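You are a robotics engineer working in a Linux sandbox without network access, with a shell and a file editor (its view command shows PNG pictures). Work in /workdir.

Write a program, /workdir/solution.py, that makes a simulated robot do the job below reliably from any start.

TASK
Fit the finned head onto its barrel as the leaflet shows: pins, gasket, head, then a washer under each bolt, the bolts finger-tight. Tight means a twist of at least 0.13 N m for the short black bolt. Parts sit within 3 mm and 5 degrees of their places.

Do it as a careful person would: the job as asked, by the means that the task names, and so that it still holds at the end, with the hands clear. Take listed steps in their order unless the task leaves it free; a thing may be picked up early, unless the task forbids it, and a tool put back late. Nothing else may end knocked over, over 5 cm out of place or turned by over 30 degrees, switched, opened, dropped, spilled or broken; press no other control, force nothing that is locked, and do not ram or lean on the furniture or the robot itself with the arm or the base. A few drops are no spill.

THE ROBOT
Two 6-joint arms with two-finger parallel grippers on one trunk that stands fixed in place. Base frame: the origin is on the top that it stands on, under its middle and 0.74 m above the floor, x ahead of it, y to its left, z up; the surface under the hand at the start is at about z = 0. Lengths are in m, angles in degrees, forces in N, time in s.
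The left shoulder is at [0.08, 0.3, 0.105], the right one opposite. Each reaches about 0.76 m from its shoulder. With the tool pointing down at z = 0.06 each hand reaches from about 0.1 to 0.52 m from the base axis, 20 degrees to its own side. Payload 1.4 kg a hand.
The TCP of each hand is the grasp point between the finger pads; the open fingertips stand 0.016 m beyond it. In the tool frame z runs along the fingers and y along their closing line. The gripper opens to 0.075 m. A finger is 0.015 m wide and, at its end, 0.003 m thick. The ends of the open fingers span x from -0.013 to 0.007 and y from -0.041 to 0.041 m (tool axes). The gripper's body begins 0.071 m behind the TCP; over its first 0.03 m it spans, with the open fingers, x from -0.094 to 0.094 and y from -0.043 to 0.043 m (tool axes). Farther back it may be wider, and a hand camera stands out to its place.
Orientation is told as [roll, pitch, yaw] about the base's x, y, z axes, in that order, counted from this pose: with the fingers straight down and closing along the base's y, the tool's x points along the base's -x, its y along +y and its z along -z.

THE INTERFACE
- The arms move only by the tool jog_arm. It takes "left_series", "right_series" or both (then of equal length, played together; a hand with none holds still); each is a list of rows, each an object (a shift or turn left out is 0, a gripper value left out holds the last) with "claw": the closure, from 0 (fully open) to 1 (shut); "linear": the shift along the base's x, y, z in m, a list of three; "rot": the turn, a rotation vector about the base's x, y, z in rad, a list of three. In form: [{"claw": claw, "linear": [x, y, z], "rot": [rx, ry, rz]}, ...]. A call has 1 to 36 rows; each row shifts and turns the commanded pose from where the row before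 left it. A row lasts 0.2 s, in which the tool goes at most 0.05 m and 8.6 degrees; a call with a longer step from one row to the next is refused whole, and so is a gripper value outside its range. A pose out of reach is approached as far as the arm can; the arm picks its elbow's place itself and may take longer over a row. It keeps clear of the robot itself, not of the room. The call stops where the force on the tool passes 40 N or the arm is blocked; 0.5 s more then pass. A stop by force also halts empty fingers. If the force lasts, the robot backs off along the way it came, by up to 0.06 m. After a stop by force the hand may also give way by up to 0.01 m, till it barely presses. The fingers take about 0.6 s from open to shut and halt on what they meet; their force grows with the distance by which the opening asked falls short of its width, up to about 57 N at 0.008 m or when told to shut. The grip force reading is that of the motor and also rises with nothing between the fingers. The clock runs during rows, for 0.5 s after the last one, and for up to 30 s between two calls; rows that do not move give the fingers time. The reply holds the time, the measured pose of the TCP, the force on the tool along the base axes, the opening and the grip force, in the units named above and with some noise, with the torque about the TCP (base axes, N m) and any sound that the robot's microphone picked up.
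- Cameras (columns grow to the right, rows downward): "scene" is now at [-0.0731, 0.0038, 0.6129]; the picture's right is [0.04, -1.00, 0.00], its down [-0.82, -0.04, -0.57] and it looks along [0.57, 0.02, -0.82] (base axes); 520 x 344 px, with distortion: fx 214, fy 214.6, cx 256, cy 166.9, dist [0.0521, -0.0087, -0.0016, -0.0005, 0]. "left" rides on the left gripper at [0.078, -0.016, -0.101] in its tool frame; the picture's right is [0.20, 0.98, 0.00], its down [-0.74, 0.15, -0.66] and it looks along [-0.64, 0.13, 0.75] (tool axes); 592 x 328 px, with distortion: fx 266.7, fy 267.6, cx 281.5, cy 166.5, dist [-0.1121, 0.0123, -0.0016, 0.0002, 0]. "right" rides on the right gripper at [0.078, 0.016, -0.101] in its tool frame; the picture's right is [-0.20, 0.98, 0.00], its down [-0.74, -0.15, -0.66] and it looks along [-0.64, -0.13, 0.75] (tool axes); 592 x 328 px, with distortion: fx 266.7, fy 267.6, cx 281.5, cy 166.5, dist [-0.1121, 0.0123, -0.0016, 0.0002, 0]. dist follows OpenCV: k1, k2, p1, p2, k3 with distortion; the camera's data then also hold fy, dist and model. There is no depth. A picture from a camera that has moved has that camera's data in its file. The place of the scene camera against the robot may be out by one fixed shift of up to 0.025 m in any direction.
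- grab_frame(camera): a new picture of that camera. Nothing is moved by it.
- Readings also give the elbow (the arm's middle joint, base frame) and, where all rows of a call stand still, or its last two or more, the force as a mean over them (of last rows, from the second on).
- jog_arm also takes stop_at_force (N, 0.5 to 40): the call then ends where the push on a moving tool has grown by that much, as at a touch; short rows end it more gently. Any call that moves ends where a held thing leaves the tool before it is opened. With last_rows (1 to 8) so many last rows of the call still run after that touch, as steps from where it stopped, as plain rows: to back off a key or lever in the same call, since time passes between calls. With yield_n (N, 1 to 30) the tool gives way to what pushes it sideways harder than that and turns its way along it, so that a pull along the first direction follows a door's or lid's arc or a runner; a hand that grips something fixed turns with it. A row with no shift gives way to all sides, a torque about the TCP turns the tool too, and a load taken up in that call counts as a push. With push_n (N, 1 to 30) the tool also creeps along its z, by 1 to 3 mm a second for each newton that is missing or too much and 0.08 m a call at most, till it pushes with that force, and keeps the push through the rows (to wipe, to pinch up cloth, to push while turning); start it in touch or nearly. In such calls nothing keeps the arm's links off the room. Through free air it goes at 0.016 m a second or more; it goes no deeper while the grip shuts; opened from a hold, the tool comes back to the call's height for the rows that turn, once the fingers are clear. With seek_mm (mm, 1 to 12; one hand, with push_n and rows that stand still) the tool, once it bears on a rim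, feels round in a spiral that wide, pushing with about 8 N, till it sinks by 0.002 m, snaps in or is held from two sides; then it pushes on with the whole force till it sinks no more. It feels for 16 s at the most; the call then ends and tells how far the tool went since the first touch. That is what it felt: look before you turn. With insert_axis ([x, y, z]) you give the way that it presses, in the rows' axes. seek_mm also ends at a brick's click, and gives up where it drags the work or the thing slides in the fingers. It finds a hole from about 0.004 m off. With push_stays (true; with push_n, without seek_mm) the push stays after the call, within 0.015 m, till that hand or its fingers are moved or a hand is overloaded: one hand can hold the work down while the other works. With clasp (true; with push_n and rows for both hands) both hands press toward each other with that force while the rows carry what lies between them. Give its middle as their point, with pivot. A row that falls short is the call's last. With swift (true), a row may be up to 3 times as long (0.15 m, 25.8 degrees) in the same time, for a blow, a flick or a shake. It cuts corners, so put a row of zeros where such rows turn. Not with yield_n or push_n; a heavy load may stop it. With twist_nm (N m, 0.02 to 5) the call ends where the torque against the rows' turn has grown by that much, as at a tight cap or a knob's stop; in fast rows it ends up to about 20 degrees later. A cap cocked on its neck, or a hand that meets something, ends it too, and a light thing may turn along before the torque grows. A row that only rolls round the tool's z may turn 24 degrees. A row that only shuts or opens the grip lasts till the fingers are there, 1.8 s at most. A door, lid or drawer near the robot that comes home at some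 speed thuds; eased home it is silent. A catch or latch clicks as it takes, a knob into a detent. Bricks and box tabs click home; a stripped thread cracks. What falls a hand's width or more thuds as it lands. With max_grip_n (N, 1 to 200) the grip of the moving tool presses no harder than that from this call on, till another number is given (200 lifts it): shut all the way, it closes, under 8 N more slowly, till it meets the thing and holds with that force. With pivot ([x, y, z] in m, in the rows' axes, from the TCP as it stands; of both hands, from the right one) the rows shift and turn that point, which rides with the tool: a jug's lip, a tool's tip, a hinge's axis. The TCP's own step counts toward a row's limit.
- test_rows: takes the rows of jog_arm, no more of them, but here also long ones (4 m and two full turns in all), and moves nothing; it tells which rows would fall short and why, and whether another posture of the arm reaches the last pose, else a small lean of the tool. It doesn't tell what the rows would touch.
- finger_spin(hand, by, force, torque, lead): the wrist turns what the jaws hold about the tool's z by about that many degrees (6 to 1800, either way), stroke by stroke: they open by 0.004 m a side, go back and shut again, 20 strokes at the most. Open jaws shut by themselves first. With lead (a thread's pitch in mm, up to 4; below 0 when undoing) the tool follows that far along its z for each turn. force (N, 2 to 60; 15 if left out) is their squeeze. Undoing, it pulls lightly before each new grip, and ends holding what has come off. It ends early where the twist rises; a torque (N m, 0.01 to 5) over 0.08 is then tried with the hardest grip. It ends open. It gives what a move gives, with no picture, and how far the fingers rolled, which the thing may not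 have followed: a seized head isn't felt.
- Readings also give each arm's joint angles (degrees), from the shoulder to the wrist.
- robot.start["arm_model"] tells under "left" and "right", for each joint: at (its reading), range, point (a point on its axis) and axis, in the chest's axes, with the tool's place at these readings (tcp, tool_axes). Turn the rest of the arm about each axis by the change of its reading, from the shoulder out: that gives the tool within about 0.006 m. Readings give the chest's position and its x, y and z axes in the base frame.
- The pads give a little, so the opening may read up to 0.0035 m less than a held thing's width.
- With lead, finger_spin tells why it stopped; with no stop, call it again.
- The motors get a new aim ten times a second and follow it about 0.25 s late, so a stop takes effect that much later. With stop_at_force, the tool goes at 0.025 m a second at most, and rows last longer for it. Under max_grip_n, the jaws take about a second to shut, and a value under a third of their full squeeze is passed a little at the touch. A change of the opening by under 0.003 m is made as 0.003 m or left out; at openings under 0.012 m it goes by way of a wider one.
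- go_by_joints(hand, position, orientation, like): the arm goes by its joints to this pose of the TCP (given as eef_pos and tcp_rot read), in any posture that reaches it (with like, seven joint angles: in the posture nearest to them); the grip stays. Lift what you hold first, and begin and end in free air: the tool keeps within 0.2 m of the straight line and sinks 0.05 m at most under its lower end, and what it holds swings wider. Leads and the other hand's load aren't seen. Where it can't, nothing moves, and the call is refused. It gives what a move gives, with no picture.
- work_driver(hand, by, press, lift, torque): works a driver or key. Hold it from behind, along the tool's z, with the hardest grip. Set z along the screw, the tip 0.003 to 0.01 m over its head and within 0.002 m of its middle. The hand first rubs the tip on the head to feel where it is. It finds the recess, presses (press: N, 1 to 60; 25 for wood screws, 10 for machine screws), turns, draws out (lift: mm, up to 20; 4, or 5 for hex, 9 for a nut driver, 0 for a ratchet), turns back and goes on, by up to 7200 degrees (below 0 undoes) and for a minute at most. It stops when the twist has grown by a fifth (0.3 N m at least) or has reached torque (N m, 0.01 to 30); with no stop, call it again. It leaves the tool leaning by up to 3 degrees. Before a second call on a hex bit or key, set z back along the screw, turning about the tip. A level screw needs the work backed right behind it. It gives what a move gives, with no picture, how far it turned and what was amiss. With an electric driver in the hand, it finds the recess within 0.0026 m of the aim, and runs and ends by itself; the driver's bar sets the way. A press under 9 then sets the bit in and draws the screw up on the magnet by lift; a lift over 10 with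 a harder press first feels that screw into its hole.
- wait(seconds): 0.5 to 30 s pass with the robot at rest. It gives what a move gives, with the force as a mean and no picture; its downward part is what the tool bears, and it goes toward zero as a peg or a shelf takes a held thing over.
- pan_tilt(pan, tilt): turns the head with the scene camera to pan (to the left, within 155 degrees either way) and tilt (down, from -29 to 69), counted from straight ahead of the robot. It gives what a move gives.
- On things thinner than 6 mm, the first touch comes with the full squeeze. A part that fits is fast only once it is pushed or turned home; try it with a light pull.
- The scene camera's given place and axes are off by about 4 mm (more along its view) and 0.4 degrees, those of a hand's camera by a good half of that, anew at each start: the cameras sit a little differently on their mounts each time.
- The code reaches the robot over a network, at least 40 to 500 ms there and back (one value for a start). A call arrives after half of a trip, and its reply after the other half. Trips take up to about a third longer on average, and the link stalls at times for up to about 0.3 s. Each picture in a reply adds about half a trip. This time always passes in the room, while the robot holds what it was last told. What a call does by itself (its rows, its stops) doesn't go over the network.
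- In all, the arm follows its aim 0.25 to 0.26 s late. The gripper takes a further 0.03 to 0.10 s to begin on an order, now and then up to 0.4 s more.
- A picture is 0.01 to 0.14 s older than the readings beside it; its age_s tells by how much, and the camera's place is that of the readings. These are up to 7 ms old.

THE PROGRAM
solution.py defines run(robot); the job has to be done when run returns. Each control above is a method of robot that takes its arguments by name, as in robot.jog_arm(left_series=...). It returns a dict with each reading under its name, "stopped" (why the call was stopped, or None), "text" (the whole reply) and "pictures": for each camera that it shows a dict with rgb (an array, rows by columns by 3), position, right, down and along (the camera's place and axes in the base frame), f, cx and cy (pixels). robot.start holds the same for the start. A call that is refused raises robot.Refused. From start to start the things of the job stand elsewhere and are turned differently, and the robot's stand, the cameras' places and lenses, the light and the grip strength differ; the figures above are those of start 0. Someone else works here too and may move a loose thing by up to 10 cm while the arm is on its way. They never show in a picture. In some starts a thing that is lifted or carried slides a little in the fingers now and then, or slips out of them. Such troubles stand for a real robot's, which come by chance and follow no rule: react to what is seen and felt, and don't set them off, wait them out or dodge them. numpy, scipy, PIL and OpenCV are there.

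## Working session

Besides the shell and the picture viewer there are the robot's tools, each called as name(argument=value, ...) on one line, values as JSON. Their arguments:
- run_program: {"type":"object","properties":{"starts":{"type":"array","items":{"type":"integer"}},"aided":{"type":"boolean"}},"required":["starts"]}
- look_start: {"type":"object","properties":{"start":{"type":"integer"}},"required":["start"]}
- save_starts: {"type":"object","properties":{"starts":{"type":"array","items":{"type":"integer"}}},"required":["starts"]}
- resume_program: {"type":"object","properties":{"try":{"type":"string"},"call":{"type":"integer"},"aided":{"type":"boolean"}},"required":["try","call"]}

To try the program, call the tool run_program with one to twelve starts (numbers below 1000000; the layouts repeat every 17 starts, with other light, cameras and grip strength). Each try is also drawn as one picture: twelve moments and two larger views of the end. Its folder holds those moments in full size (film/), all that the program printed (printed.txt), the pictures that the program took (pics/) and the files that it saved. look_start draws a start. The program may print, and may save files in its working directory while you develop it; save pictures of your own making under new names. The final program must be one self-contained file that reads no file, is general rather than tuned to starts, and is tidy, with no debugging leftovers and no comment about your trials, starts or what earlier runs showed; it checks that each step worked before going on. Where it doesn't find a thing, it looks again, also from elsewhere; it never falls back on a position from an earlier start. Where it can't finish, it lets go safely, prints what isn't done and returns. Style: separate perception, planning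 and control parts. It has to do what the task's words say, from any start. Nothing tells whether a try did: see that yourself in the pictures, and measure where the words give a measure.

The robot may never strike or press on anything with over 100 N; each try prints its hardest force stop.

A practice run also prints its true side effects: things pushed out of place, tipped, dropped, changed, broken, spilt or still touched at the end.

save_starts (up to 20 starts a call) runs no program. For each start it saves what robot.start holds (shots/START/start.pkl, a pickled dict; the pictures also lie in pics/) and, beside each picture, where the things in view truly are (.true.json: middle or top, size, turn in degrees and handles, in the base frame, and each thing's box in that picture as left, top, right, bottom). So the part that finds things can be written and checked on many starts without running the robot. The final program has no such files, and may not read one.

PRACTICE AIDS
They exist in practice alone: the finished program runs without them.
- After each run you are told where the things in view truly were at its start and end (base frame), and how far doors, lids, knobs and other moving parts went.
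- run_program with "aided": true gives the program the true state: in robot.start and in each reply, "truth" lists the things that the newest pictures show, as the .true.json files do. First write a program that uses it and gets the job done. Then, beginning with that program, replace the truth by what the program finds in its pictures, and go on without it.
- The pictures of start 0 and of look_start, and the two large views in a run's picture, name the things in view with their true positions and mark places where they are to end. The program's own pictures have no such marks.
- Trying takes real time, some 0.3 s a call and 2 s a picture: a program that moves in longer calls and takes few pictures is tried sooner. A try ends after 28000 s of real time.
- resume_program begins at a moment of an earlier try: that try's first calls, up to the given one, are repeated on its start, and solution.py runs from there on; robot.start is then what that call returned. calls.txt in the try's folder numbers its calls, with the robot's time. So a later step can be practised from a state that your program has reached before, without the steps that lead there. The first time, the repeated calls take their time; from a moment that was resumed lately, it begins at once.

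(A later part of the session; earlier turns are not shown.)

```bash
cd /workdir/dev; cat order.txt; wc -l m/*.py; cat m/i_job.py
```

```text
a_geom c_kin d_vision b_parts e_find e_small e_calib f_plan f_grip g_arm h_work i_job
   110 m/a_geom.py
   227 m/b_parts.py
   125 m/c_kin.py
   254 m/d_vision.py
   117 m/e_calib.py
    79 m/e_find.py
   195 m/e_small.py
   178 m/f_grip.py
   158 m/f_plan.py
   219 m/g_arm.py
   269 m/h_work.py
   358 m/i_job.py
  2289 total


# ---------------------------------------------------------------- control: the job

GRIP_FORCE = {"pin": 35, "gasket": 35, "head": 200, "washer": 22, "bolt": 45}
# How near its mark a part is brought before it is lowered, and how far off its seat it may end (sideways, up, tilted).
AIM_SLACK = {"pin": 0.5, "gasket": 0.45, "head": 0.45, "washer": 0.6, "bolt": 0.45}
SEAT_SLACK = {"pin": (1.5, 1.8, 4), "gasket": (2, 1.8, 2), "head": (2, 1.6, 1.5), "washer": (1.8, 1.8, 5), "bolt": (2.5, 4.5, 5)}
TIGHT_TWIST = 0.33


class Job(Workplace):
    """Fits the parts one by one, and checks each."""

    def __init__(self, robot):
        super().__init__(robot)
        self.last_seen, self.posts = {}, {}

    # -- taking a part

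    def plan(self, name, seat):
        """The loose part that is easiest to bring to a seat, and the plan for it."""
        if not self.bench.all(name):
            self.search_for(name, self.last_seen.get(name, self.bench["gasket board" if name == "pin" else "bolt board"].pose[:3, 3]))
        goal, plans = self.bench["barrel"].pose @ seat, []
        for part in self.bench.all(name):
            planners = [GripPlanner(arm, name, goal, self.obstacles(arm, [part], PARKED)) for arm in self.nearer_first(part.pose[:3, 3])]
            plans.append((part, planners))
        best, limit = None, 25
        for kind in ("transfer", "detour"):
            for part, planners in plans:
                for planner in planners:
                    plan = planner.transfer(part.pose, limit) if kind == "transfer" else planner.detour(part.pose, planners, limit)
                    if plan:
                        best, limit = (part, plan), plan.cost - 0.3
        if best is None:
            raise Trouble(f"no grip reaches the {name}")
        say('PLAN', name, best[1].arm.side, 'cost %.1f' % best[1].cost, 'detour' * best[1].is_detour, 'at', best[0].middle * 1e3, 'tilt %.0f -> %.0f' % tuple(np.arcsin(-(p @ best[1].grip.pose)[2, 0]) / DEG for p in (best[1].start, best[1].goal)))  # DEV
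        return best

    def look_again(self, part, pictures):
        """Where pictures from close by show a loose part to be now, or None."""
        if part.name in FRONTS:
            shape, leeway = self.bench.shape(part), spread(4, 1.5)
            fit = track(pictures, part.pose, shape, leeway, (8, 6, 4, 3, 2, 2))
            fit = fit if fit.score > 0.7 else locate(pictures[-1], [part.pose], shape, 40)
            say('   look', part.name, 'score %.2f shown %.2f' % (fit.score, fit.shown), untwist(inv(part.pose) @ fit.pose) / U6)  # DEV
            return fit.pose if fit.score > 0.6 and fit.shown > 0.25 else None
        finder = PartFinder(part.name, pictures, self.bench)
        others = [other for other in self.bench.all(part.name) if other is not part]
        found = [finder.fit(part.pose, 0.15)] + finder.find(part.middle, 0.021, 8)
        found = max((new for new in found if not any(overlap(new, other) for other in others)), key=lambda new: new.trust, default=None)
        say('   look', part.name, 'trust %.2f' % found.trust, (found.middle - part.middle) * 1e3, dev_miss(found))  # DEV
        return found.pose if found and found.trust > 0.55 else None

    def lose(self, part, place_seen):
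        """Notes that a part isn't where it was taken to be."""
        if part.name in FRONTS:
            self.find_again(part)
        else:
            self.bench.things.remove(part)
            self.last_seen[part.name] = place_seen

    def approach(self, part, plan):
        """Brings the open hand round a part, looking twice on the way; tells whether the plan still holds."""
        arm, grip, pictures = plan.arm, plan.grip, []
        landmarks = [thing for thing in self.bench.all(*LANDMARKS) if thing is not part]
        self.go(arm, arm.kin.solve(shift(0, 0, HOVER) @ plan.start @ grip.pose, 0.5), width=max(grip.opening, 0.045))
        for height in (0.022, 0):
            pictures.append(self.aligned_picture(arm, landmarks)[0])
            pose = self.look_again(part, pictures)
            if pose is None:
                arm.rise(HOVER - 0.022) if height == 0 else None
                self.lose(part, part.middle)
                return False
            part.pose = pose
            start = min(like_poses(part.name, pose), key=lambda p: norm(p - plan.start))
            change, plan.start = gap(plan.start, start), start
            if height and (norm(change[:3]) > 0.005 or norm(change[3:]) > 10 * DEG):
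                return False
            hand = start @ grip.pose
            if height:
                arm.slide(shift(0, 0, height) @ hand, 0.3, width=grip.opening)
            else:
                arm.settle(shift(0, 0, arm.pose[2, 3] - hand[2, 3]) @ hand, slack=1.2, height_slack=4, twist_slack=3, rounds=4)
                arm.slide(hand)
                arm.settle(hand, slack=1.0, height_slack=0.9, twist_slack=3, rounds=4)
                say('   at grip', gap(hand, arm.pose) / U6, 'F', arm.force)  # DEV
        return True

    def holds(self, arm, grip):
        return grip.width - 0.004 < arm.width < grip.width + 0.005

    def take(self, part, plan):
        arm, grip = plan.arm, plan.grip
        arm.grip(0, GRIP_FORCE[part.name])
        say('   gripped', arm.width)  # DEV
        if not self.holds(arm, grip):
            arm.grip(grip.opening)
            arm.rise(HOVER)
            raise Trouble(f"the fingers didn't close on the {part.name} as planned")
        self.bench.things.remove(part)
        self.calibration.forget(part)
        self.last_seen[part.name] = part.middle
        part.pose, arm.part = inv(grip.pose), part
        arm.rise(HOVER)
        self.check_hold(plan)

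    def check_hold(self, plan):
        if plan.arm.width < plan.grip.width - 0.005 or plan.arm.width < 0.004:
            raise Trouble(f"the {plan.arm.part.name} has slipped out of the fingers")

    def let_go(self, arm, opening, height):
        part, arm.part = arm.part, None
        part.pose = arm.pose @ part.pose
        arm.rest()
        arm.grip(opening)
        arm.rise(height)
        return part

    def lay_down(self, plan):
        """Lays the part in hand on the free spot of a detour."""
        arm = plan.arm
        hand = plan.goal @ inv(arm.part.pose)
        self.go(arm, arm.kin.solve(shift(0, 0, HOVER) @ hand, 0.5))
        self.check_hold(plan)
        self.aligned_picture(arm, self.bench.all(*LANDMARKS), [b.corners() for b in arm.part.blocks(arm.pose)])
        arm.slide(shift(0, 0, 0.006) @ hand)
        arm.lower(0.009)
        part = self.let_go(arm, plan.grip.opening, HOVER)
        part.pose = shift(*(part.middle - Thing(part.name, plan.goal).middle)[:2]) @ plan.goal
        self.bench.things.append(part)

    def fetch(self, name, seat):
        """Takes a part in hand in such a way that it can be fitted; gives the plan."""
        for _ in range(8):
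            part, plan = self.plan(name, seat)
            if self.approach(part, plan):
                self.take(part, plan)
                if not plan.is_detour:
                    return plan
                self.lay_down(plan)
        raise Trouble(f"no hold was got on a {name}")

    # -- fitting it

    def post_watcher(self, arm, hand):
        """Sets the other arm's camera where it will see the part in hand over the stack, across this hand's own view."""
        watcher, barrel, part = self.other(arm), self.bench["barrel"], arm.part
        worker = arm_blocks(arm.kin, arm.kin.solve(hand, 0), arm.width)
        pose, own_eye, things = hand @ part.pose, place(hand, arm.kin.mount[:3, 3]), self.bench.blocks([barrel])
        stack = place(barrel.pose, barrel.outline(Z)[::8, :3])
        marks = place(pose, SHAPES[part.name](Z)[::8, :3] if part.name in FRONTS else CORES[part.name][:3])
        if watcher not in self.posts:
            self.posts[watcher] = list(viewpoints(watcher.kin, [barrel.pose[:3, 3] + 0.03 * Z], (0.17, 0.3), (-5, 55), 700))

        def merit(q, camera):
            sight = marks.mean(0) - camera[:3, 3]
            across = abs(np.cross(unit(sight * (1, 1, 0)), unit((marks.mean(0) - own_eye) * (1, 1, 0)))[2])
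            return (2 * view_of(watcher.lens, camera, marks, worker + self.bench.blocks()).mean()
                    + 2 * min(view_of(watcher.lens, camera, stack, things).mean(), 0.85)
                    + (part.name not in FRONTS) * across - 4 * norm(sight) - 1.5 * abs(unit(sight)[2] + 0.65)
                    + 0.12 * (q is here[0]))
        here = watcher.q, watcher.kin.true(watcher.q) @ watcher.kin.mount
        views = self.posts[watcher] + [here]
        for _ in range(3):
            self.go_to_best(watcher, views, merit, 0.03, worker)
            if self.aligned_picture(watcher, [barrel], arm.hulls() + [b.corners() for b in part.blocks(arm.pose)])[1]:
                say('   watcher merit %.2f' % merit(0, watcher.pose @ watcher.kin.mount), 'dist %.3f' % norm(marks.mean(0) - place(watcher.pose, watcher.kin.mount[:3, 3])))  # DEV
                return
            views = [view for view in views if np.abs(view[0] - watcher.q).max() > 20]
        raise Trouble("the barrel isn't where it was")

    def both_pictures(self, arm, part):
        """The pictures of both hands of a part over the stack."""
        hulls = [block.corners() for block in part.blocks()]
        own = arm.picture() if part.name in FRONTS else self.aligned_picture(arm, [self.bench["barrel"]], hulls)[0]
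        body = [block.corners() for block in arm_blocks(arm.kin, arm.q, arm.width)[3:6]]
        return own, self.other(arm).picture().without(arm.hulls() + body)

    def measure(self, arm):
        """Finds how the part sits in the hand."""
        part = arm.part
        pictures = self.both_pictures(arm, Thing(part.name, arm.pose @ part.pose))
        pose, pivot = arm.pose @ part.pose, place(inv(part.pose), PINCH)
        shape = self.bench.shape(Thing(part.name, pose))
        if part.name in FRONTS:
            fit = track(pictures[:1], pose, shape, spread(3, 2), (8, 6, 4, 3, 2, 2), pivot=pivot)
            fit = fit if fit.score > 0.7 else locate(pictures[0], [pose], shape, 40)
            say('   own fit %.2f %.2f' % (fit.score, fit.shown), untwist(inv(pose) @ fit.pose) / U6)  # DEV
            fit = track(pictures[1:], fit.pose, shape, spread(2, 0.6), (4, 3, 2, 2), pivot=pivot)
        else:
            leeway = spread((2.5, 1.2, 2.5), (3, 6, 0.01))
            fit = track(pictures, pose, shape, leeway, pivot=pivot)
            if fit.score < 0.7:
                slips = [shift(*pivot + (x, 0, z)) @ turn(1, pitch) @ shift(*-pivot)
                         for x in (0, -0.004, 0.004) for z in (0, -0.004, 0.004) for pitch in (0, -8, 8, -18, 18)]
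                fits = [track(pictures, pose @ slip, shape, leeway, (4, 3, 2, 2), pivot=pivot) for slip in slips]
                fit = max(fits + [fit], key=lambda f: f.support - 0.02 * norm(untwist(inv(pose) @ f.pose) / leeway.clip(0.002)))
        say('   measure', part.name, 'score %.2f shown %.2f' % (fit.score, fit.shown), untwist(inv(pose) @ fit.pose) / U6, dev_miss(Thing(part.name, fit.pose)))  # DEV
        if fit.score > 0.45:
            part.pose = inv(arm.pose) @ fit.pose
        return fit.score > 0.45

    def line_up(self, plan, height):
        """Brings the part straight over its seat, at a height, by what both cameras see."""
        arm, part = plan.arm, plan.arm.part
        slack, mark = AIM_SLACK[part.name], shift(0, 0, height) @ plan.goal
        for _ in range(5):
            arm.settle(mark @ inv(part.pose), part.pose[:3, 3], slack, 1.2, 0.45 if part.name in FRONTS else 6)
            self.check_hold(plan)
            if not self.measure(arm):
                raise Trouble(f"the {part.name} isn't seen in the hand")
            miss = gap(arm.pose @ part.pose, mark) / spread(1, 1)
            say('   miss', miss)  # DEV
            if norm(miss[:2]) < slack + 0.15 and abs(miss[2]) < 2 and norm(miss[3:5]) < 2 and (part.name not in FRONTS or abs(miss[5]) < 0.6):
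                return

    def height_over_seat(self, plan):
        return (plan.arm.pose @ plan.arm.part.pose)[2, 3] - plan.goal[2, 3]

    def fit_in(self, plan):
        """Carries the part in hand to its seat, lowers it in and lets go."""
        arm, part = plan.arm, plan.arm.part
        entry, release = FITTING[part.name]

        def hand(height):
            return shift(0, 0, height) @ plan.goal @ inv(part.pose)
        self.post_watcher(arm, hand(entry + 0.004))
        self.go(arm, arm.kin.solve(hand(entry + 0.022), 0), speed=0.5 if part.name == "head" else 0.7)
        self.check_hold(plan)
        self.measure(arm)
        for _ in range(4):
            arm.slide(hand(entry + 0.0045))
            self.line_up(plan, entry + 0.0035)
            arm.lower(self.height_over_seat(plan) - max(release, entry - 0.012) + 0.0035 * (part.name != "washer"))
            say('   lowered to %.1f' % (self.height_over_seat(plan) * 1e3), 'F', arm.force, (arm.pose @ part.pose - plan.goal)[:2, 3] * 1e3)  # DEV
            if self.height_over_seat(plan) < max(release + 0.003, entry - 0.007):
                if part.name == "bolt":
                    arm.rise(release - self.height_over_seat(plan))
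                return self.let_go(arm, plan.grip.opening, 0.04)
        raise Trouble(f"the {part.name} doesn't go in")

    def inspect(self, arm, name, goal):
        """The pose of a part near its seat as both cameras see it, or None."""
        part = Thing(name, goal)
        pictures, shape = self.both_pictures(arm, part), self.bench.shape(Thing(name, goal))
        pictures = pictures[1:] if name in FRONTS else pictures
        shape = SHAPES[name] if name in FRONTS else self.above_stack(name, goal)
        leeway = spread(2, (1, 1, 1 if name in FRONTS else 0.01))
        fits = [track(pictures, shift(0, 0, up) @ goal, shape, leeway, (4, 3, 2, 2)) for up in np.arange(0, FITTING[name][0], 0.003)]
        fit = max(fits, key=lambda f: f.support)
        say('   inspect', name, 'score %.2f shown %.2f' % (fit.score, fit.shown), gap(goal, fit.pose) / U6, dev_miss(Thing(name, fit.pose)))  # DEV
        return fit.pose if fit.score > 0.5 else None

    def above_stack(self, name, goal):
        """The shape of a part without what is sunk in the stack."""
        sunk = {"pin": PIN_DEPTH + 0.001, "washer": -1, "bolt": FITTING["bolt"][0] + 0.004}[name]

        def outline(eye):
            edges = SHAPES[name](eye)
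            return edges[edges[:, 2] > sunk]
        return outline

    @staticmethod
    def is_seated(name, pose, goal):
        miss, (sideways, up, tilt) = gap(goal, pose) / spread(1, 1), SEAT_SLACK[name]
        return norm(miss[:2]) < sideways and abs(miss[2]) < up and norm(miss[3:5]) < tilt

    def recover(self):
        """Frees the hands after a mishap."""
        raise Trouble("stop")

    def install(self, name, seat):
        barrel = self.bench["barrel"]
        for _ in range(6):
            try:
                aim = seat
                if name == "bolt":
                    washer = min((p for p in barrel.fitted if p.name == "washer"), key=lambda p: norm((p.pose - seat)[:2, 3]))
                    aim = shift(*(washer.pose - seat)[:2, 3] / 2) @ seat
                plan = self.fetch(name, aim)
                part = self.fit_in(plan)
            except Trouble as trouble:
                print(f"trying again, because {trouble}")
                self.recover()
                continue
            goal = barrel.pose @ seat
            pose = self.inspect(plan.arm, name, goal)
            if pose is not None and self.is_seated(name, pose, goal):
                offset = (inv(goal) @ pose)[:2, 3] * (name == "washer")
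                barrel.fitted.append(Thing(name, shift(*offset) @ seat))
                return
            print(f"trying again, because the {name} isn't on its seat")
            part.pose = part.pose if pose is None else pose
            self.bench.things.append(part)
        raise Trouble(f"a {name} could not be fitted")

    # -- turning the bolts

    def tighten(self, bolt):
        """Turns a bolt down stroke by stroke till it is tight."""
        barrel = self.bench["barrel"]
        top = place(barrel.pose @ bolt.pose, BOLT_LENGTH * Z)
        barrel.fitted.remove(bolt)
        plans = [(spinning(arm.kin, self.obstacles(arm, other_at=PARKED), top - LOOSE_BOLT_RISE * Z), k) for k, arm in enumerate(self.arms)]
        barrel.fitted.append(bolt)
        (cost, *strokes), k = min(plans)
        if not strokes:
            raise Trouble("no arm can turn a bolt")
        arm, (lean, first, last) = self.arms[k], strokes
        say('SPIN', arm.side, 'cost %.1f' % cost, lean, first - last)  # DEV
        self.park(self.other(arm))
        self.go(arm, arm.kin.solve(spin_pose(top + 0.03 * Z, first, lean), 0), width=SPIN_OPENING)
        self.aligned_picture(arm, [barrel])
        arm.slide(spin_pose(top, first, lean))
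        turned, heading = 0.0, first

        def pose(at):
            return spin_pose(top - Z * min(turned / 360 * THREAD_LEAD, LOOSE_BOLT_RISE), at, lean)

        def sweep(start, end, **options):
            return arm.follow([arm.solve(pose(at)) for at in np.linspace(start, end, int(abs(end - start) / 7.4) + 2)], **options)

        def heading_now():
            return last + wrap(yaw_of(arm.pose @ FINGERS_DOWN) - last - 90) + 90

        while turned < 3600:
            arm.settle(pose(first), slack=1.8, height_slack=1.3, twist_slack=8, rounds=3)
            arm.grip(0, 32)
            if not 0.013 < arm.width < 0.022:
                raise Trouble("the fingers don't hold the bolt's head")
            stopped = sweep(first, last, twist_nm=0.2)
            turned += first - heading_now()
            say('   stroke', '%.0f' % turned, stopped, 'w', arm.width, 'Tz', arm.torque[2], (place(arm.pose, PINCH) - place(pose(heading_now()), PINCH)) * 1e3, 'F', arm.force)  # DEV
            if (stopped or turned > 2000) and heading_now() > last + 15 and self.is_tight(arm, pose, heading_now()):
                break
            arm.grip(SPIN_OPENING)
            arm.regain_aim()
            sweep(heading_now(), first)
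        else:
            raise Trouble("a bolt doesn't get tight")
        arm.grip(SPIN_OPENING)
        arm.rise(0.04)
        bolt.pose = shift(0, 0, -LOOSE_BOLT_RISE) @ bolt.pose

    def is_tight(self, arm, pose, heading):
        """Turns on in small steps with the hardest grip; tells whether the twist rises as at a tight bolt."""
        arm.grip(0)
        arm.regain_aim()
        start, ahead = arm.reading, arm.solve(pose(heading - 10)) - arm.solve(pose(heading))
        for share in np.arange(0.1, 1.6, 0.1):
            arm.run([arm.dragging(start + share * ahead, ahead)] * 2)
            say('      twist', arm.torque[2], 'turned %.1f' % (arm.reading - start)[5], arm.width)  # DEV
            if arm.torque[2] > TIGHT_TWIST:
                arm.rest()
                return True
        return False
```

```bash
cd /workdir/dev; cat m/h_work.py m/g_arm.py
```

```text
# ---------------------------------------------------------------- control: moving about and looking

LANDMARKS = ("barrel", "gasket", "head", "gasket board", "bolt board")
SMALL_THINGS_LAYER = Block.on(np.eye(4), 0.3, 0, 0, 0.07, 1, 1)


class Workplace:
    """Both arms at the table: leads them about, and finds out with their cameras what is where."""

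    def __init__(self, robot):
        self.robot = robot
        self.arms = [Arm(robot, side) for side in ("left", "right")]
        self.calibration = Calibration([arm.kin for arm in self.arms])
        self.bench, self.scene_offset = Bench(), np.zeros(3)

    def other(self, arm):
        return self.arms[arm is self.arms[0]]

    def nearer_first(self, point):
        return sorted(self.arms, key=lambda arm: norm(point - arm.kin.base))

    def obstacles(self, arm, but=(), other_at=None):
        other = self.other(arm)
        return [TABLE, MAST, *arm_blocks(other.kin, other.q if other_at is None else other_at, other.width),
                *self.bench.blocks(but)]

    def room(self, arm, but=(), width=0.0, extra=()):
        load = arm.part and np.vstack([block.corners() for block in arm.part.blocks()])
        return Room(arm.kin, [*self.obstacles(arm, but), SMALL_THINGS_LAYER, *extra], max(arm.width, width), load)

    def go(self, arm, q, but=(), **options):
        """Leads an arm through free air; sends the other one to its rest if that is in the way."""
        if np.abs(q - arm.q).max() < 1.5:
            return
        other, width = self.other(arm), max(arm.width, options.get("width") or 0)
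        if other.part is None and Room(arm.kin, arm_blocks(other.kin, other.q, other.width), width).round_all(q) < 0.02:
            self.park(other)
        try:
            way = self.room(arm, but, width).route(arm.q, q)
        except Trouble:
            if other.part is not None or np.abs(other.q - PARKED).max() < 5:
                raise
            other.travel(self.room(other).route(other.q, PARKED))
            way = self.room(arm, but, width).route(arm.q, q)
        arm.travel(way, **options)

    def park(self, arm):
        self.go(arm, PARKED)

    def aligned_picture(self, arm, things, hulls=()):
        """A picture by which the hand's pose has been set right against known things, and whether that worked."""
        picture = arm.picture()
        correction = self.bench.register(picture.without(hulls), things)
        if correction is not None:
            picture.pose, arm.fix = correction @ picture.pose, correction @ arm.fix
        return picture, correction is not None

    # -- the large things

    def scene_pictures(self):
        for pan, tilt in ((0, 55), (25, 60), (-25, 60), (0, 42)):
            self.robot.pan_tilt(pan=pan, tilt=tilt)
            picture = Picture(self.robot.grab_frame(camera="scene")["pictures"]["scene"])
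            picture.pose = shift(*self.scene_offset) @ picture.pose
            yield picture

    def find_from_afar(self, names):
        """Finds large things roughly with the scene camera, whose place is set right by what is known."""
        poses = {}
        for picture in self.scene_pictures():
            known = [thing for thing in self.bench.all(*LANDMARKS) if thing.name not in names]
            if known:
                correction = self.bench.register(picture, known, spread(6, 0.4))
                picture.pose = picture.pose if correction is None else correction @ picture.pose
            elif "barrel" not in poses:
                barrel = find_large(picture, "barrel")
                self.scene_offset[2] = 0 if barrel is None else DECK_Z - barrel[2, 3]
                picture.pose = shift(*self.scene_offset) @ picture.pose
            for name in names:
                pose = None if name in poses else find_large(picture, name)
                if pose is not None:
                    poses[name] = upright(*pose[:2, 3], LEVELS[name], yaw_of(pose))
            if len(poses) == len(names):
                return poses
        raise Trouble("not found: " + ", ".join(name for name in names if name not in poses))

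    def fit_large(self, picture, thing):
        shape = self.bench.shape(thing)
        if self.calibration.count(kin=picture.kin) < 2:
            return locate(picture, [thing.pose], shape, 56)
        fit = track([picture], thing.pose, shape, spread(3, 0.7), (5, 4, 3, 2, 2))
        if fit.score > 0.75 and self.calibration.count(thing=thing):
            return fit
        poses = [thing.pose @ turn(2, yaw) for yaw in (-4, -2, 0, 2, 4)]
        anew = locate_level(picture, poses, shape, 28, spread((10, 10, 3), (0.7, 0.7, 3)))
        return anew if anew.score > fit.score + 0.05 else fit

    def sight(self, picture, things):
        """Fits the large things that a hand's picture shows; gives those that were found."""
        found = []
        for thing in things:
            eye, others = picture.pose[:3, 3], self.bench.blocks([thing])
            edges = place(thing.pose, thing.outline(place(inv(thing.pose), eye))[:, :3])
            least = 0.35 if "board" in thing.name else 0.5
            if norm(eye - thing.pose[:3, 3]) > 0.42 or view_of(picture, picture.pose, edges, others).mean() < least:
                continue
            fit = self.fit_large(picture, thing)
            say(thing.name, 'score %.2f shown %.2f' % (fit.score, fit.shown), untwist(inv(thing.pose) @ fit.pose) / U6)  # DEV
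            if fit.score > 0.6 and fit.shown > 0.3:
                self.calibration.add(picture, thing, fit)
                found.append(thing)
                self.check_front(picture, thing, fit)
        return found

    def check_front(self, picture, thing, fit):
        if thing.name in FRONTS and not thing.fitted:
            exact = copy.copy(picture)
            exact.pose = thing.pose @ inv(self.calibration.sightings[-1][3])
            thing.front_evidence += front_evidence(exact, thing, self.bench.blocks([thing]))
            say('   front %.2f' % thing.front_evidence)  # DEV
            if thing.front_evidence < 0:
                self.calibration.turn_round(thing)

    def go_to_best(self, arm, views, merit, wanted, extra=()):
        """Takes the hand's camera to the best of some viewpoints that has room."""
        room = self.room(arm, extra=extra)
        ranked = [q for q, _ in sorted(views, key=lambda v: np.abs(v[0] - arm.q).max() / 4000 - merit(*v))]
        for need in (wanted, 0.7 * wanted):
            for q in itertools.islice((q for q in ranked if room.round_all(q) > need), 4):
                try:
                    way = room.route(arm.q, q, need)
                except Trouble:
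                    continue
                return arm.travel(way) if np.abs(q - arm.q).max() > 1 else None
        raise Trouble("no place to look from")

    def calibrate(self, arm):
        """Looks at the barrel from several postures, which shows how the arm differs from its readings."""
        barrel, pictures = self.bench["barrel"], []
        deck = place(barrel.pose, DECK_OUTLINE[::6, :3])
        views = [(q, camera) for q, camera in viewpoints(arm.kin, [barrel.pose[:3, 3]], (0.17, 0.27), (-10, 30))
                 if unit(camera[:3, 3] - barrel.pose[:3, 3])[2] > 0.6 and view_of(arm.lens, camera, deck, []).mean() > 0.9]
        for _ in range(6):
            first = not pictures
            self.go_to_best(arm, views, lambda q, _: self.calibration.gain(arm.kin, q, barrel) / 16
                            - first * norm(q[4:] - (90, 0)) / 300, (0.06, 0.04, 0.03)[len(pictures)])
            picture = arm.picture()
            views = [view for view in views if np.abs(view[0] - arm.q).max() > 10]
            if self.sight(picture, [barrel]):
                self.scene_offset[:2] = (barrel.pose - barrel.first_pose)[:2, 3]
                for thing in self.bench.things:
                    if not self.calibration.count(thing=thing):
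                        thing.pose = shift(*self.scene_offset[:2]) @ thing.first_pose
                if not first:
                    self.sight(picture, self.bench.all(*LANDMARKS[1:]))
                pictures.append(picture)
            if len(pictures) == 3:
                return pictures
        raise Trouble(f"the {arm.side} hand's camera doesn't find the barrel")

    def make_sure_of_front(self, thing):
        """Looks at a thing from further sides till it is plain which way its front points."""
        for arm in self.nearer_first(thing.pose[:3, 3]) * 2:
            if thing.front_evidence > 0.45:
                return
            others = self.bench.blocks([thing])
            edges = place(thing.pose, thing.outline(Z)[::5, :3])

            def merit(_, camera):
                fronts = [front_view(arm.lens, camera, thing.pose @ turn(2, yaw), thing.name, others) for yaw in (0, 180)]
                return max(fronts) + 2 * min(view_of(arm.lens, camera, edges, others).mean(), 0.8)
            self.park(self.other(arm))
            views = [view for view in viewpoints(arm.kin, [edges.mean(0)], (0.17, 0.3), (-10, 45))
                     if np.abs(view[0] - arm.q).max() > 15]
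            self.go_to_best(arm, views, merit, 0.03)
            self.sight(arm.picture(), self.bench.all(*LANDMARKS))
        if thing.front_evidence < 0.15:
            raise Trouble(f"the front of the {thing.name} can't be made out")

    def find_again(self, thing):
        """Finds a large thing that isn't where it was."""
        for arm in self.arms:
            self.park(arm)
        pose = self.find_from_afar([thing.name])[thing.name]
        self.calibration.forget(thing)
        thing.pose = thing.first_pose = pose
        thing.front_evidence = 0.0
        self.make_sure_of_front(thing)

    # -- the small parts

    def comb(self, arm, middle, half, count, pictures=(), calibrating=False):
        """Takes pictures till the table round a place has been seen from several sides."""
        grid = box_corners(*[np.arange(-h - 0.1, h + 0.101, 0.02) for h in half], [0])
        weights = np.exp(-norm(np.maximum(np.abs(grid[:, :2]) - half, 0), axis=1) / 0.08)
        spots, blocks, pictures = place(middle, grid), self.bench.blocks(), list(pictures)
        tops = heights([block for thing in self.bench.all(*LANDMARKS) for block in thing.blocks()], spots)
        spots[:, 2] = tops + 0.012
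        weights = weights * within_reach(spots) * np.where(tops > 0.037, 3, 1) * (tops < 0.0385)
        spots, weights = spots[weights > 0], weights[weights > 0]
        coverage = Coverage(spots, weights, blocks)
        views = list(viewpoints(arm.kin, spots[weights > 0.5 * min(weights.max(), 1)], (0.2, 0.3), (-25, 15)))
        for picture in pictures:
            coverage.add(picture)
        for _ in range(count):
            self.go_to_best(arm, views, lambda _, camera: coverage.gain(arm.lens, camera), 0.03)
            pictures.append(arm.picture())
            if calibrating:
                self.sight(pictures[-1], self.bench.all(*LANDMARKS))
            coverage.add(pictures[-1])
        return pictures

    def align(self, pictures):
        for picture in pictures:
            picture.pose = picture.kin.true(picture.q) @ picture.kin.mount
            correction = self.bench.register(picture, self.bench.all(*LANDMARKS), spread(2, 0.5))
            picture.pose = picture.pose if correction is None else correction @ picture.pose

    def missing(self, name):
        """How many parts of a kind are neither fitted nor known to lie somewhere."""
        fitted = [part for part in self.bench["barrel"].fitted if part.name == name]
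        return len(SEATS[name]) - len(fitted) - len(self.bench.all(name))

    def note_parts(self, name, pictures, middle, radius):
        """Adds the parts that some pictures show round a place to what is known."""
        for part in PartFinder(name, pictures, self.bench).find(middle, radius):
            known = self.bench.all(name) + self.bench.disproved
            say('   candidate', name, '%.2f' % part.trust, part.middle * 1e3, 'L' * lies(part.pose), dev_miss(part)) if part.trust > 0.55 else None  # DEV
            if part.trust > 0.62 and self.missing(name) > 0 and not any(overlap(part, other) for other in known):
                self.bench.things.append(part)

    def search_for(self, name, last_seen):
        """Looks for missing parts: round where one was last, then all over the table."""
        wanted = self.missing(name)
        tiles = sorted(box_corners((0.3, 0.46), (-0.42, -0.21, 0, 0.21, 0.42), [0]), key=lambda p: norm(p - last_seen))
        for middle in [last_seen * (1, 1, 0)] + tiles:
            arm = self.nearer_first(middle)[0]
            self.park(self.other(arm))
            pictures = self.comb(arm, shift(*middle), (0.09, 0.09), 4)
            self.align(pictures)
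            self.note_parts(name, pictures, middle, 0.2)
            if self.missing(name) < wanted:
                return
        raise Trouble(f"a {name} is nowhere to be found")

    def survey(self):
        """Calibrates the arms and finds everything."""
        for arm in self.arms:
            self.calibration.see_fingers(arm.kin, arm.picture(self.robot.start["pictures"][arm.side]), arm.width)
            arm.travel([PARKED])
            self.calibration.see_fingers(arm.kin, arm.picture(), arm.width)
            arm.grip(0.026)
            arm.picture()
        poses = self.find_from_afar(list(LEVELS))
        self.bench.things = [Thing(name, poses[name]) for name in LEVELS]
        pictures = {}
        for arm, name in zip(self.arms, ("gasket board", "bolt board")):
            seen = self.calibrate(arm)
            pictures[name] = self.comb(arm, self.bench[name].pose, BODIES[name][0][4:], 6, seen, calibrating=True)
            self.park(arm)
        self.bench["leaflet"].pose = self.find_from_afar(["leaflet"])["leaflet"]
        for board, names in (("gasket board", ["pin"]), ("bolt board", ["washer", "bolt"])):
            self.align(pictures[board])
            for name in names:
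                self.note_parts(name, pictures[board], self.bench[board].pose[:3, 3], 0.26)
        for name in FRONTS:
            self.make_sure_of_front(self.bench[name])


# ---------------------------------------------------------------- control: one arm

OPEN_WIDTH = 0.075
# By how many degrees a joint trails its aim: at no load, and for each N m of load.
FRICTION, FRICTION_PER_LOAD = np.array([0.33, 0.34, 0.3, 0.55, 0.53, 0.58]), np.array([0, 0.11, 0.1, 0.28, 0.5, 0])
DROOP = np.array([0, 0.15, 0.2, 0.07, 0, 0])
GIVE = np.array([0.72, 0.7, 0.76, 3.5, 6.0, 4.0])     # degrees for each N m
WEIGHTS = {"pin": 0.15, "gasket": 1.0, "head": 5.5, "washer": 0.1, "bolt": 0.35}
KICK_GAIN = np.array([0.6, 0.6, 0.63, 0.7, 0.62, 0.45])


class Arm:
    """Moves one arm, whose soft joints stick and lag, and takes its camera's pictures."""

    def __init__(self, robot, side):
        self.robot, self.side = robot, side
        self.kin = Kinematics(side)
        self.reading, self.play = None, np.zeros(6)
        self.note(robot.start)
        self.aim, self.aim_known = self.reading.copy(), False
        self.extra_kick = np.zeros((2, 6))
        self.fix, self.lens = np.eye(4), None
        self.part = None

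    def note(self, reply):
        """Takes in a reply's readings; the rounded joint angles are sharpened by the hand's pose."""
        def value(name):
            return np.array(reply[f"{self.side}_{name}"], float)

        q = np.delete(value("joint angles"), 2)
        read = frame(Rotation.from_euler("xyz", value("tcp_rot"), degrees=True).as_matrix(), value("eef_pos"))
        weight = 1 / spread(0.05, 0.04)
        rows = np.vstack([self.kin.slopes(q) * weight[:, None], np.eye(6) / 0.04])
        misses = gap(self.kin.nominal(q), read @ FINGERS_DOWN) * weight
        q = q + np.linalg.lstsq(rows, np.r_[misses, np.zeros(6)], rcond=None)[0]
        if self.reading is not None:
            self.play = np.clip(self.play - (q - self.reading), -BACKLASH, BACKLASH)
        self.reading, self.reply = q, reply
        self.width, self.force, self.torque = float(value("gripper_width")), value("wrist_force"), value("wrist_torque")
        return reply

    @property
    def q(self):
        return self.reading + self.play

    @property
    def pose(self):
        """The hand's pose, with what the last picture has shown to be amiss in this posture."""
        return self.fix @ self.kin.true(self.q)

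    def solve(self, pose, margin=0.5):
        q = self.kin.solve(inv(self.fix) @ pose, margin)
        if q is None:
            raise Trouble("a pose is out of the arm's reach")
        return q

    def hulls(self):
        return [place(self.pose, hull) for hull in hand_hulls(self.width)]

    def picture(self, data=None):
        picture = Picture(data or self.robot.grab_frame(camera=self.side)["pictures"][self.side])
        picture.pose, picture.kin, picture.q = self.pose @ self.kin.mount, self.kin, self.q
        picture.hidden = picture.cover(self.hulls())
        self.lens = picture
        return picture

    # -- the joints' aim

    def load(self, q):
        """The torques from the weight of the part in hand, whose pose counts from the hand's."""
        if self.part is None:
            return np.zeros(6)
        frames = self.kin.links(q)
        return WEIGHTS[self.part.name] * self.kin.levers(frames, place(frames[-1] @ self.part.pose, 0.018 * Z))

    def band(self, q):
        """How far each joint's aim must lead it before it moves."""
        return FRICTION + FRICTION_PER_LOAD * np.abs(self.kin.torques(q) + self.load(q))

    def holding(self, q):
        """The aim at which the joints rest at q with nothing to spare on either side."""
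        return q - DROOP - GIVE * self.load(q) + (self.extra_kick[0] - self.extra_kick[1]) / 2

    def dragging(self, q, step):
        return self.holding(q) + self.band(q) * np.clip(step / 0.3, -1, 1)

    def lose_aim(self):
        self.aim, self.aim_known = self.holding(self.reading), False

    def regain_aim(self):
        """Sets the aim afresh after a call that has changed it in a way of its own."""
        if not self.aim_known:
            self.extra_kick[:] = 0
            self.aim = np.clip(self.holding(self.reading), LOWER + 1, UPPER - 1)
            pose = self.kin.nominal(self.aim)
            angles = Rotation.from_matrix((pose @ FINGERS_DOWN)[:3, :3]).as_euler("xyz", degrees=True)
            self.note(self.robot.go_by_joints(hand=self.side, position=list(pose[:3, 3]), orientation=list(angles),
                                              like=list(np.insert(self.aim, 2, 0))))
            self.aim_known = True

    def rows_to(self, start, goal, speed):
        """Rows that carry the joints' aim evenly from start to goal."""
        count = 1
        while True:
            poses = [self.kin.nominal(start + (goal - start) * i / count) for i in range(count + 1)]
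            steps = np.array([gap(a, b) for a, b in zip(poses, poses[1:])])
            excess = max(norm(steps[:, :3], axis=1).max() / 0.045, norm(steps[:, 3:], axis=1).max() / 0.14) / speed
            if excess <= 1:
                return [{"linear": list(s[:3]), "rot": list(s[3:])} for s in steps]
            count = max(count + 1, int(count * excess))

    def run(self, way, speed=1.0, width=None, **options):
        """Leads the joints' aim through waypoints; tells whether the arm was stopped on the way."""
        way = [np.clip(q, LOWER + 0.3, UPPER - 0.3) for q in way]
        speeds = np.broadcast_to(speed, len(way))
        rows = [row for a, b, v in zip([self.aim] + way, way, speeds) for row in self.rows_to(a, b, v)]
        if width is not None:
            rows[0]["claw"] = float(np.clip(1 - width / OPEN_WIDTH, 0, 1))
        self.aim = way[-1]
        for first in range(0, len(rows), 36):
            reply = self.note(self.robot.jog_arm(**{f"{self.side}_series": rows[first:first + 36]}, **options))
            if reply["stopped"] or "short by" in reply["text"]:
                self.lose_aim()
                return True
        return False

    # -- moves

    def travel(self, way, speed=0.8, width=None):
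        """Goes through free air by joint waypoints."""
        self.regain_aim()
        self.extra_kick *= 0.5
        self.fix = np.eye(4)
        goal = way[-1]
        step = goal - ([self.reading] + way)[-2]
        slowing = goal - step * min(1, 3 / max(np.abs(step).max(), 1e-6))
        aims = [self.holding(q) for corner in way[:-1] for q in (corner, corner)]
        aims += [self.dragging(slowing, step)] + [self.dragging(goal, step)] * 4 + [self.holding(goal)]
        if self.run(aims, [speed] * (len(aims) - 5) + [0.2, 1, 1, 1, 1], width):
            raise Trouble("the arm was stopped on its way")

    def slide(self, goal, speed=0.2, **options):
        """Moves the hand straight to a pose."""
        self.regain_aim()
        start = self.pose
        step = gap(start, goal)
        way = [self.solve(shift(*step[:3] * share) @ turned_about(start, start[:3, 3], step[3:] * share))
               for share in (0.25, 0.5, 0.75, 1)]
        steps = np.diff([self.q] + way, axis=0) * len(way)
        aims = [self.dragging(q, step) for q, step in zip(way, steps)]
        aims = [self.dragging(self.reading, steps[0])] + aims + [aims[-1]] * 2 + [self.holding(way[-1])]
        if self.run(aims, [1] + [speed] * len(way) + [1] * 3, **options):
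            raise Trouble("the arm was stopped in a straight move")

    def rise(self, height, **options):
        self.slide(shift(0, 0, height) @ self.pose, **options)

    def nudge(self, step):
        """Kicks the joints on by small angles, and learns how hard each has to be kicked."""
        start, sign, side = self.reading, np.sign(step), (step < 0).astype(int)
        beyond = np.minimum(np.abs(step) / KICK_GAIN, np.abs(step) + 0.4) + self.extra_kick.mean(0)
        rest = self.holding(start + step)
        kick = self.holding(start) + sign * (1.1 * self.band(start) + beyond)
        rest[0] += sign[0] * 0.8 * FRICTION[0]
        if self.run([kick, kick, rest, rest]):
            raise Trouble("the arm was stopped in a small move")
        short = (step - (self.reading - start)) * sign
        stuck = (short > 0.75 * np.abs(step)) & (step != 0)
        lesson = np.clip(short, -0.8, 0.8) + 0.08 * stuck
        self.extra_kick[side, range(6)] += lesson
        self.extra_kick[1 - side, range(6)] -= np.where(np.abs(lesson) > 0.35, 0.5 * lesson, 0)

    def settle(self, goal, at=PINCH, slack=0.5, height_slack=1.5, twist_slack=2.0, rounds=10):
        """Brings a point on the hand within so many millimetres of where a pose would have it."""
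        for _ in range(rounds):
            miss = np.r_[place(goal, at) - place(self.pose, at), gap(self.pose, goal)[3:]] / spread(1, 1)
            if norm(miss[:2]) < slack and abs(miss[2]) < height_slack and abs(miss[5]) < twist_slack:
                return True
            slopes = self.kin.slopes(self.q, at) / spread(1, 1)[:, None]
            self.nudge(self.cheapest_step(slopes, miss, np.array([slack, slack, height_slack, 1.2, 1.2, twist_slack])))
        return False

    @staticmethod
    def cheapest_step(slopes, miss, slack):
        """The joint step that best cancels a miss, counting how unsurely each joint obeys."""
        scatter = np.array([0.13, 0.16, 0.25, 0.14, 0.09, 0.1])
        slopes, miss = slopes / slack[:, None], miss / slack
        best = np.inf, None
        for used in map(np.array, itertools.product((False, True), repeat=6)):
            if used.any():
                step = np.zeros(6)
                step[used] = np.linalg.lstsq(slopes[:, used], miss, rcond=None)[0]
                unsure = scatter * used * np.clip(0.4 + 2 * np.abs(step), 0, 1.2)
                cost = norm(slopes @ step - miss) ** 2 + norm(slopes * unsure) ** 2
                best = min(best, (cost, step), key=lambda b: b[0])
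        return best[1]

    def lower(self, depth, speed=0.06):
        """Lowers the hand by its shoulder alone, so that it keeps its course; it gives way softly."""
        step = np.array([0, -depth / self.kin.slopes(self.q, PINCH)[2, 1], 0, 0, 0, 0])
        aim = self.dragging(self.reading + step, step)
        return self.run([self.dragging(self.reading, step), aim, aim, aim], [1, speed, 1, 1])

    def rest(self):
        """Stops pressing on whatever the hand touches."""
        self.regain_aim()
        self.run([self.holding(self.reading)] * 2)

    def grip(self, width, force=200):
        self.run([self.aim] * 4, width=width, max_grip_n=force)
        return self.width

    def follow(self, way, speed=1.0, **options):
        """Leads the joints along a curved way; tells whether the arm was stopped."""
        steps = np.gradient(np.array(way), axis=0) * 2
        aims = [self.dragging(q, step) for q, step in zip(way, steps)]
        return self.run(aims + [aims[-1], self.holding(way[-1])], speed, **options)
```

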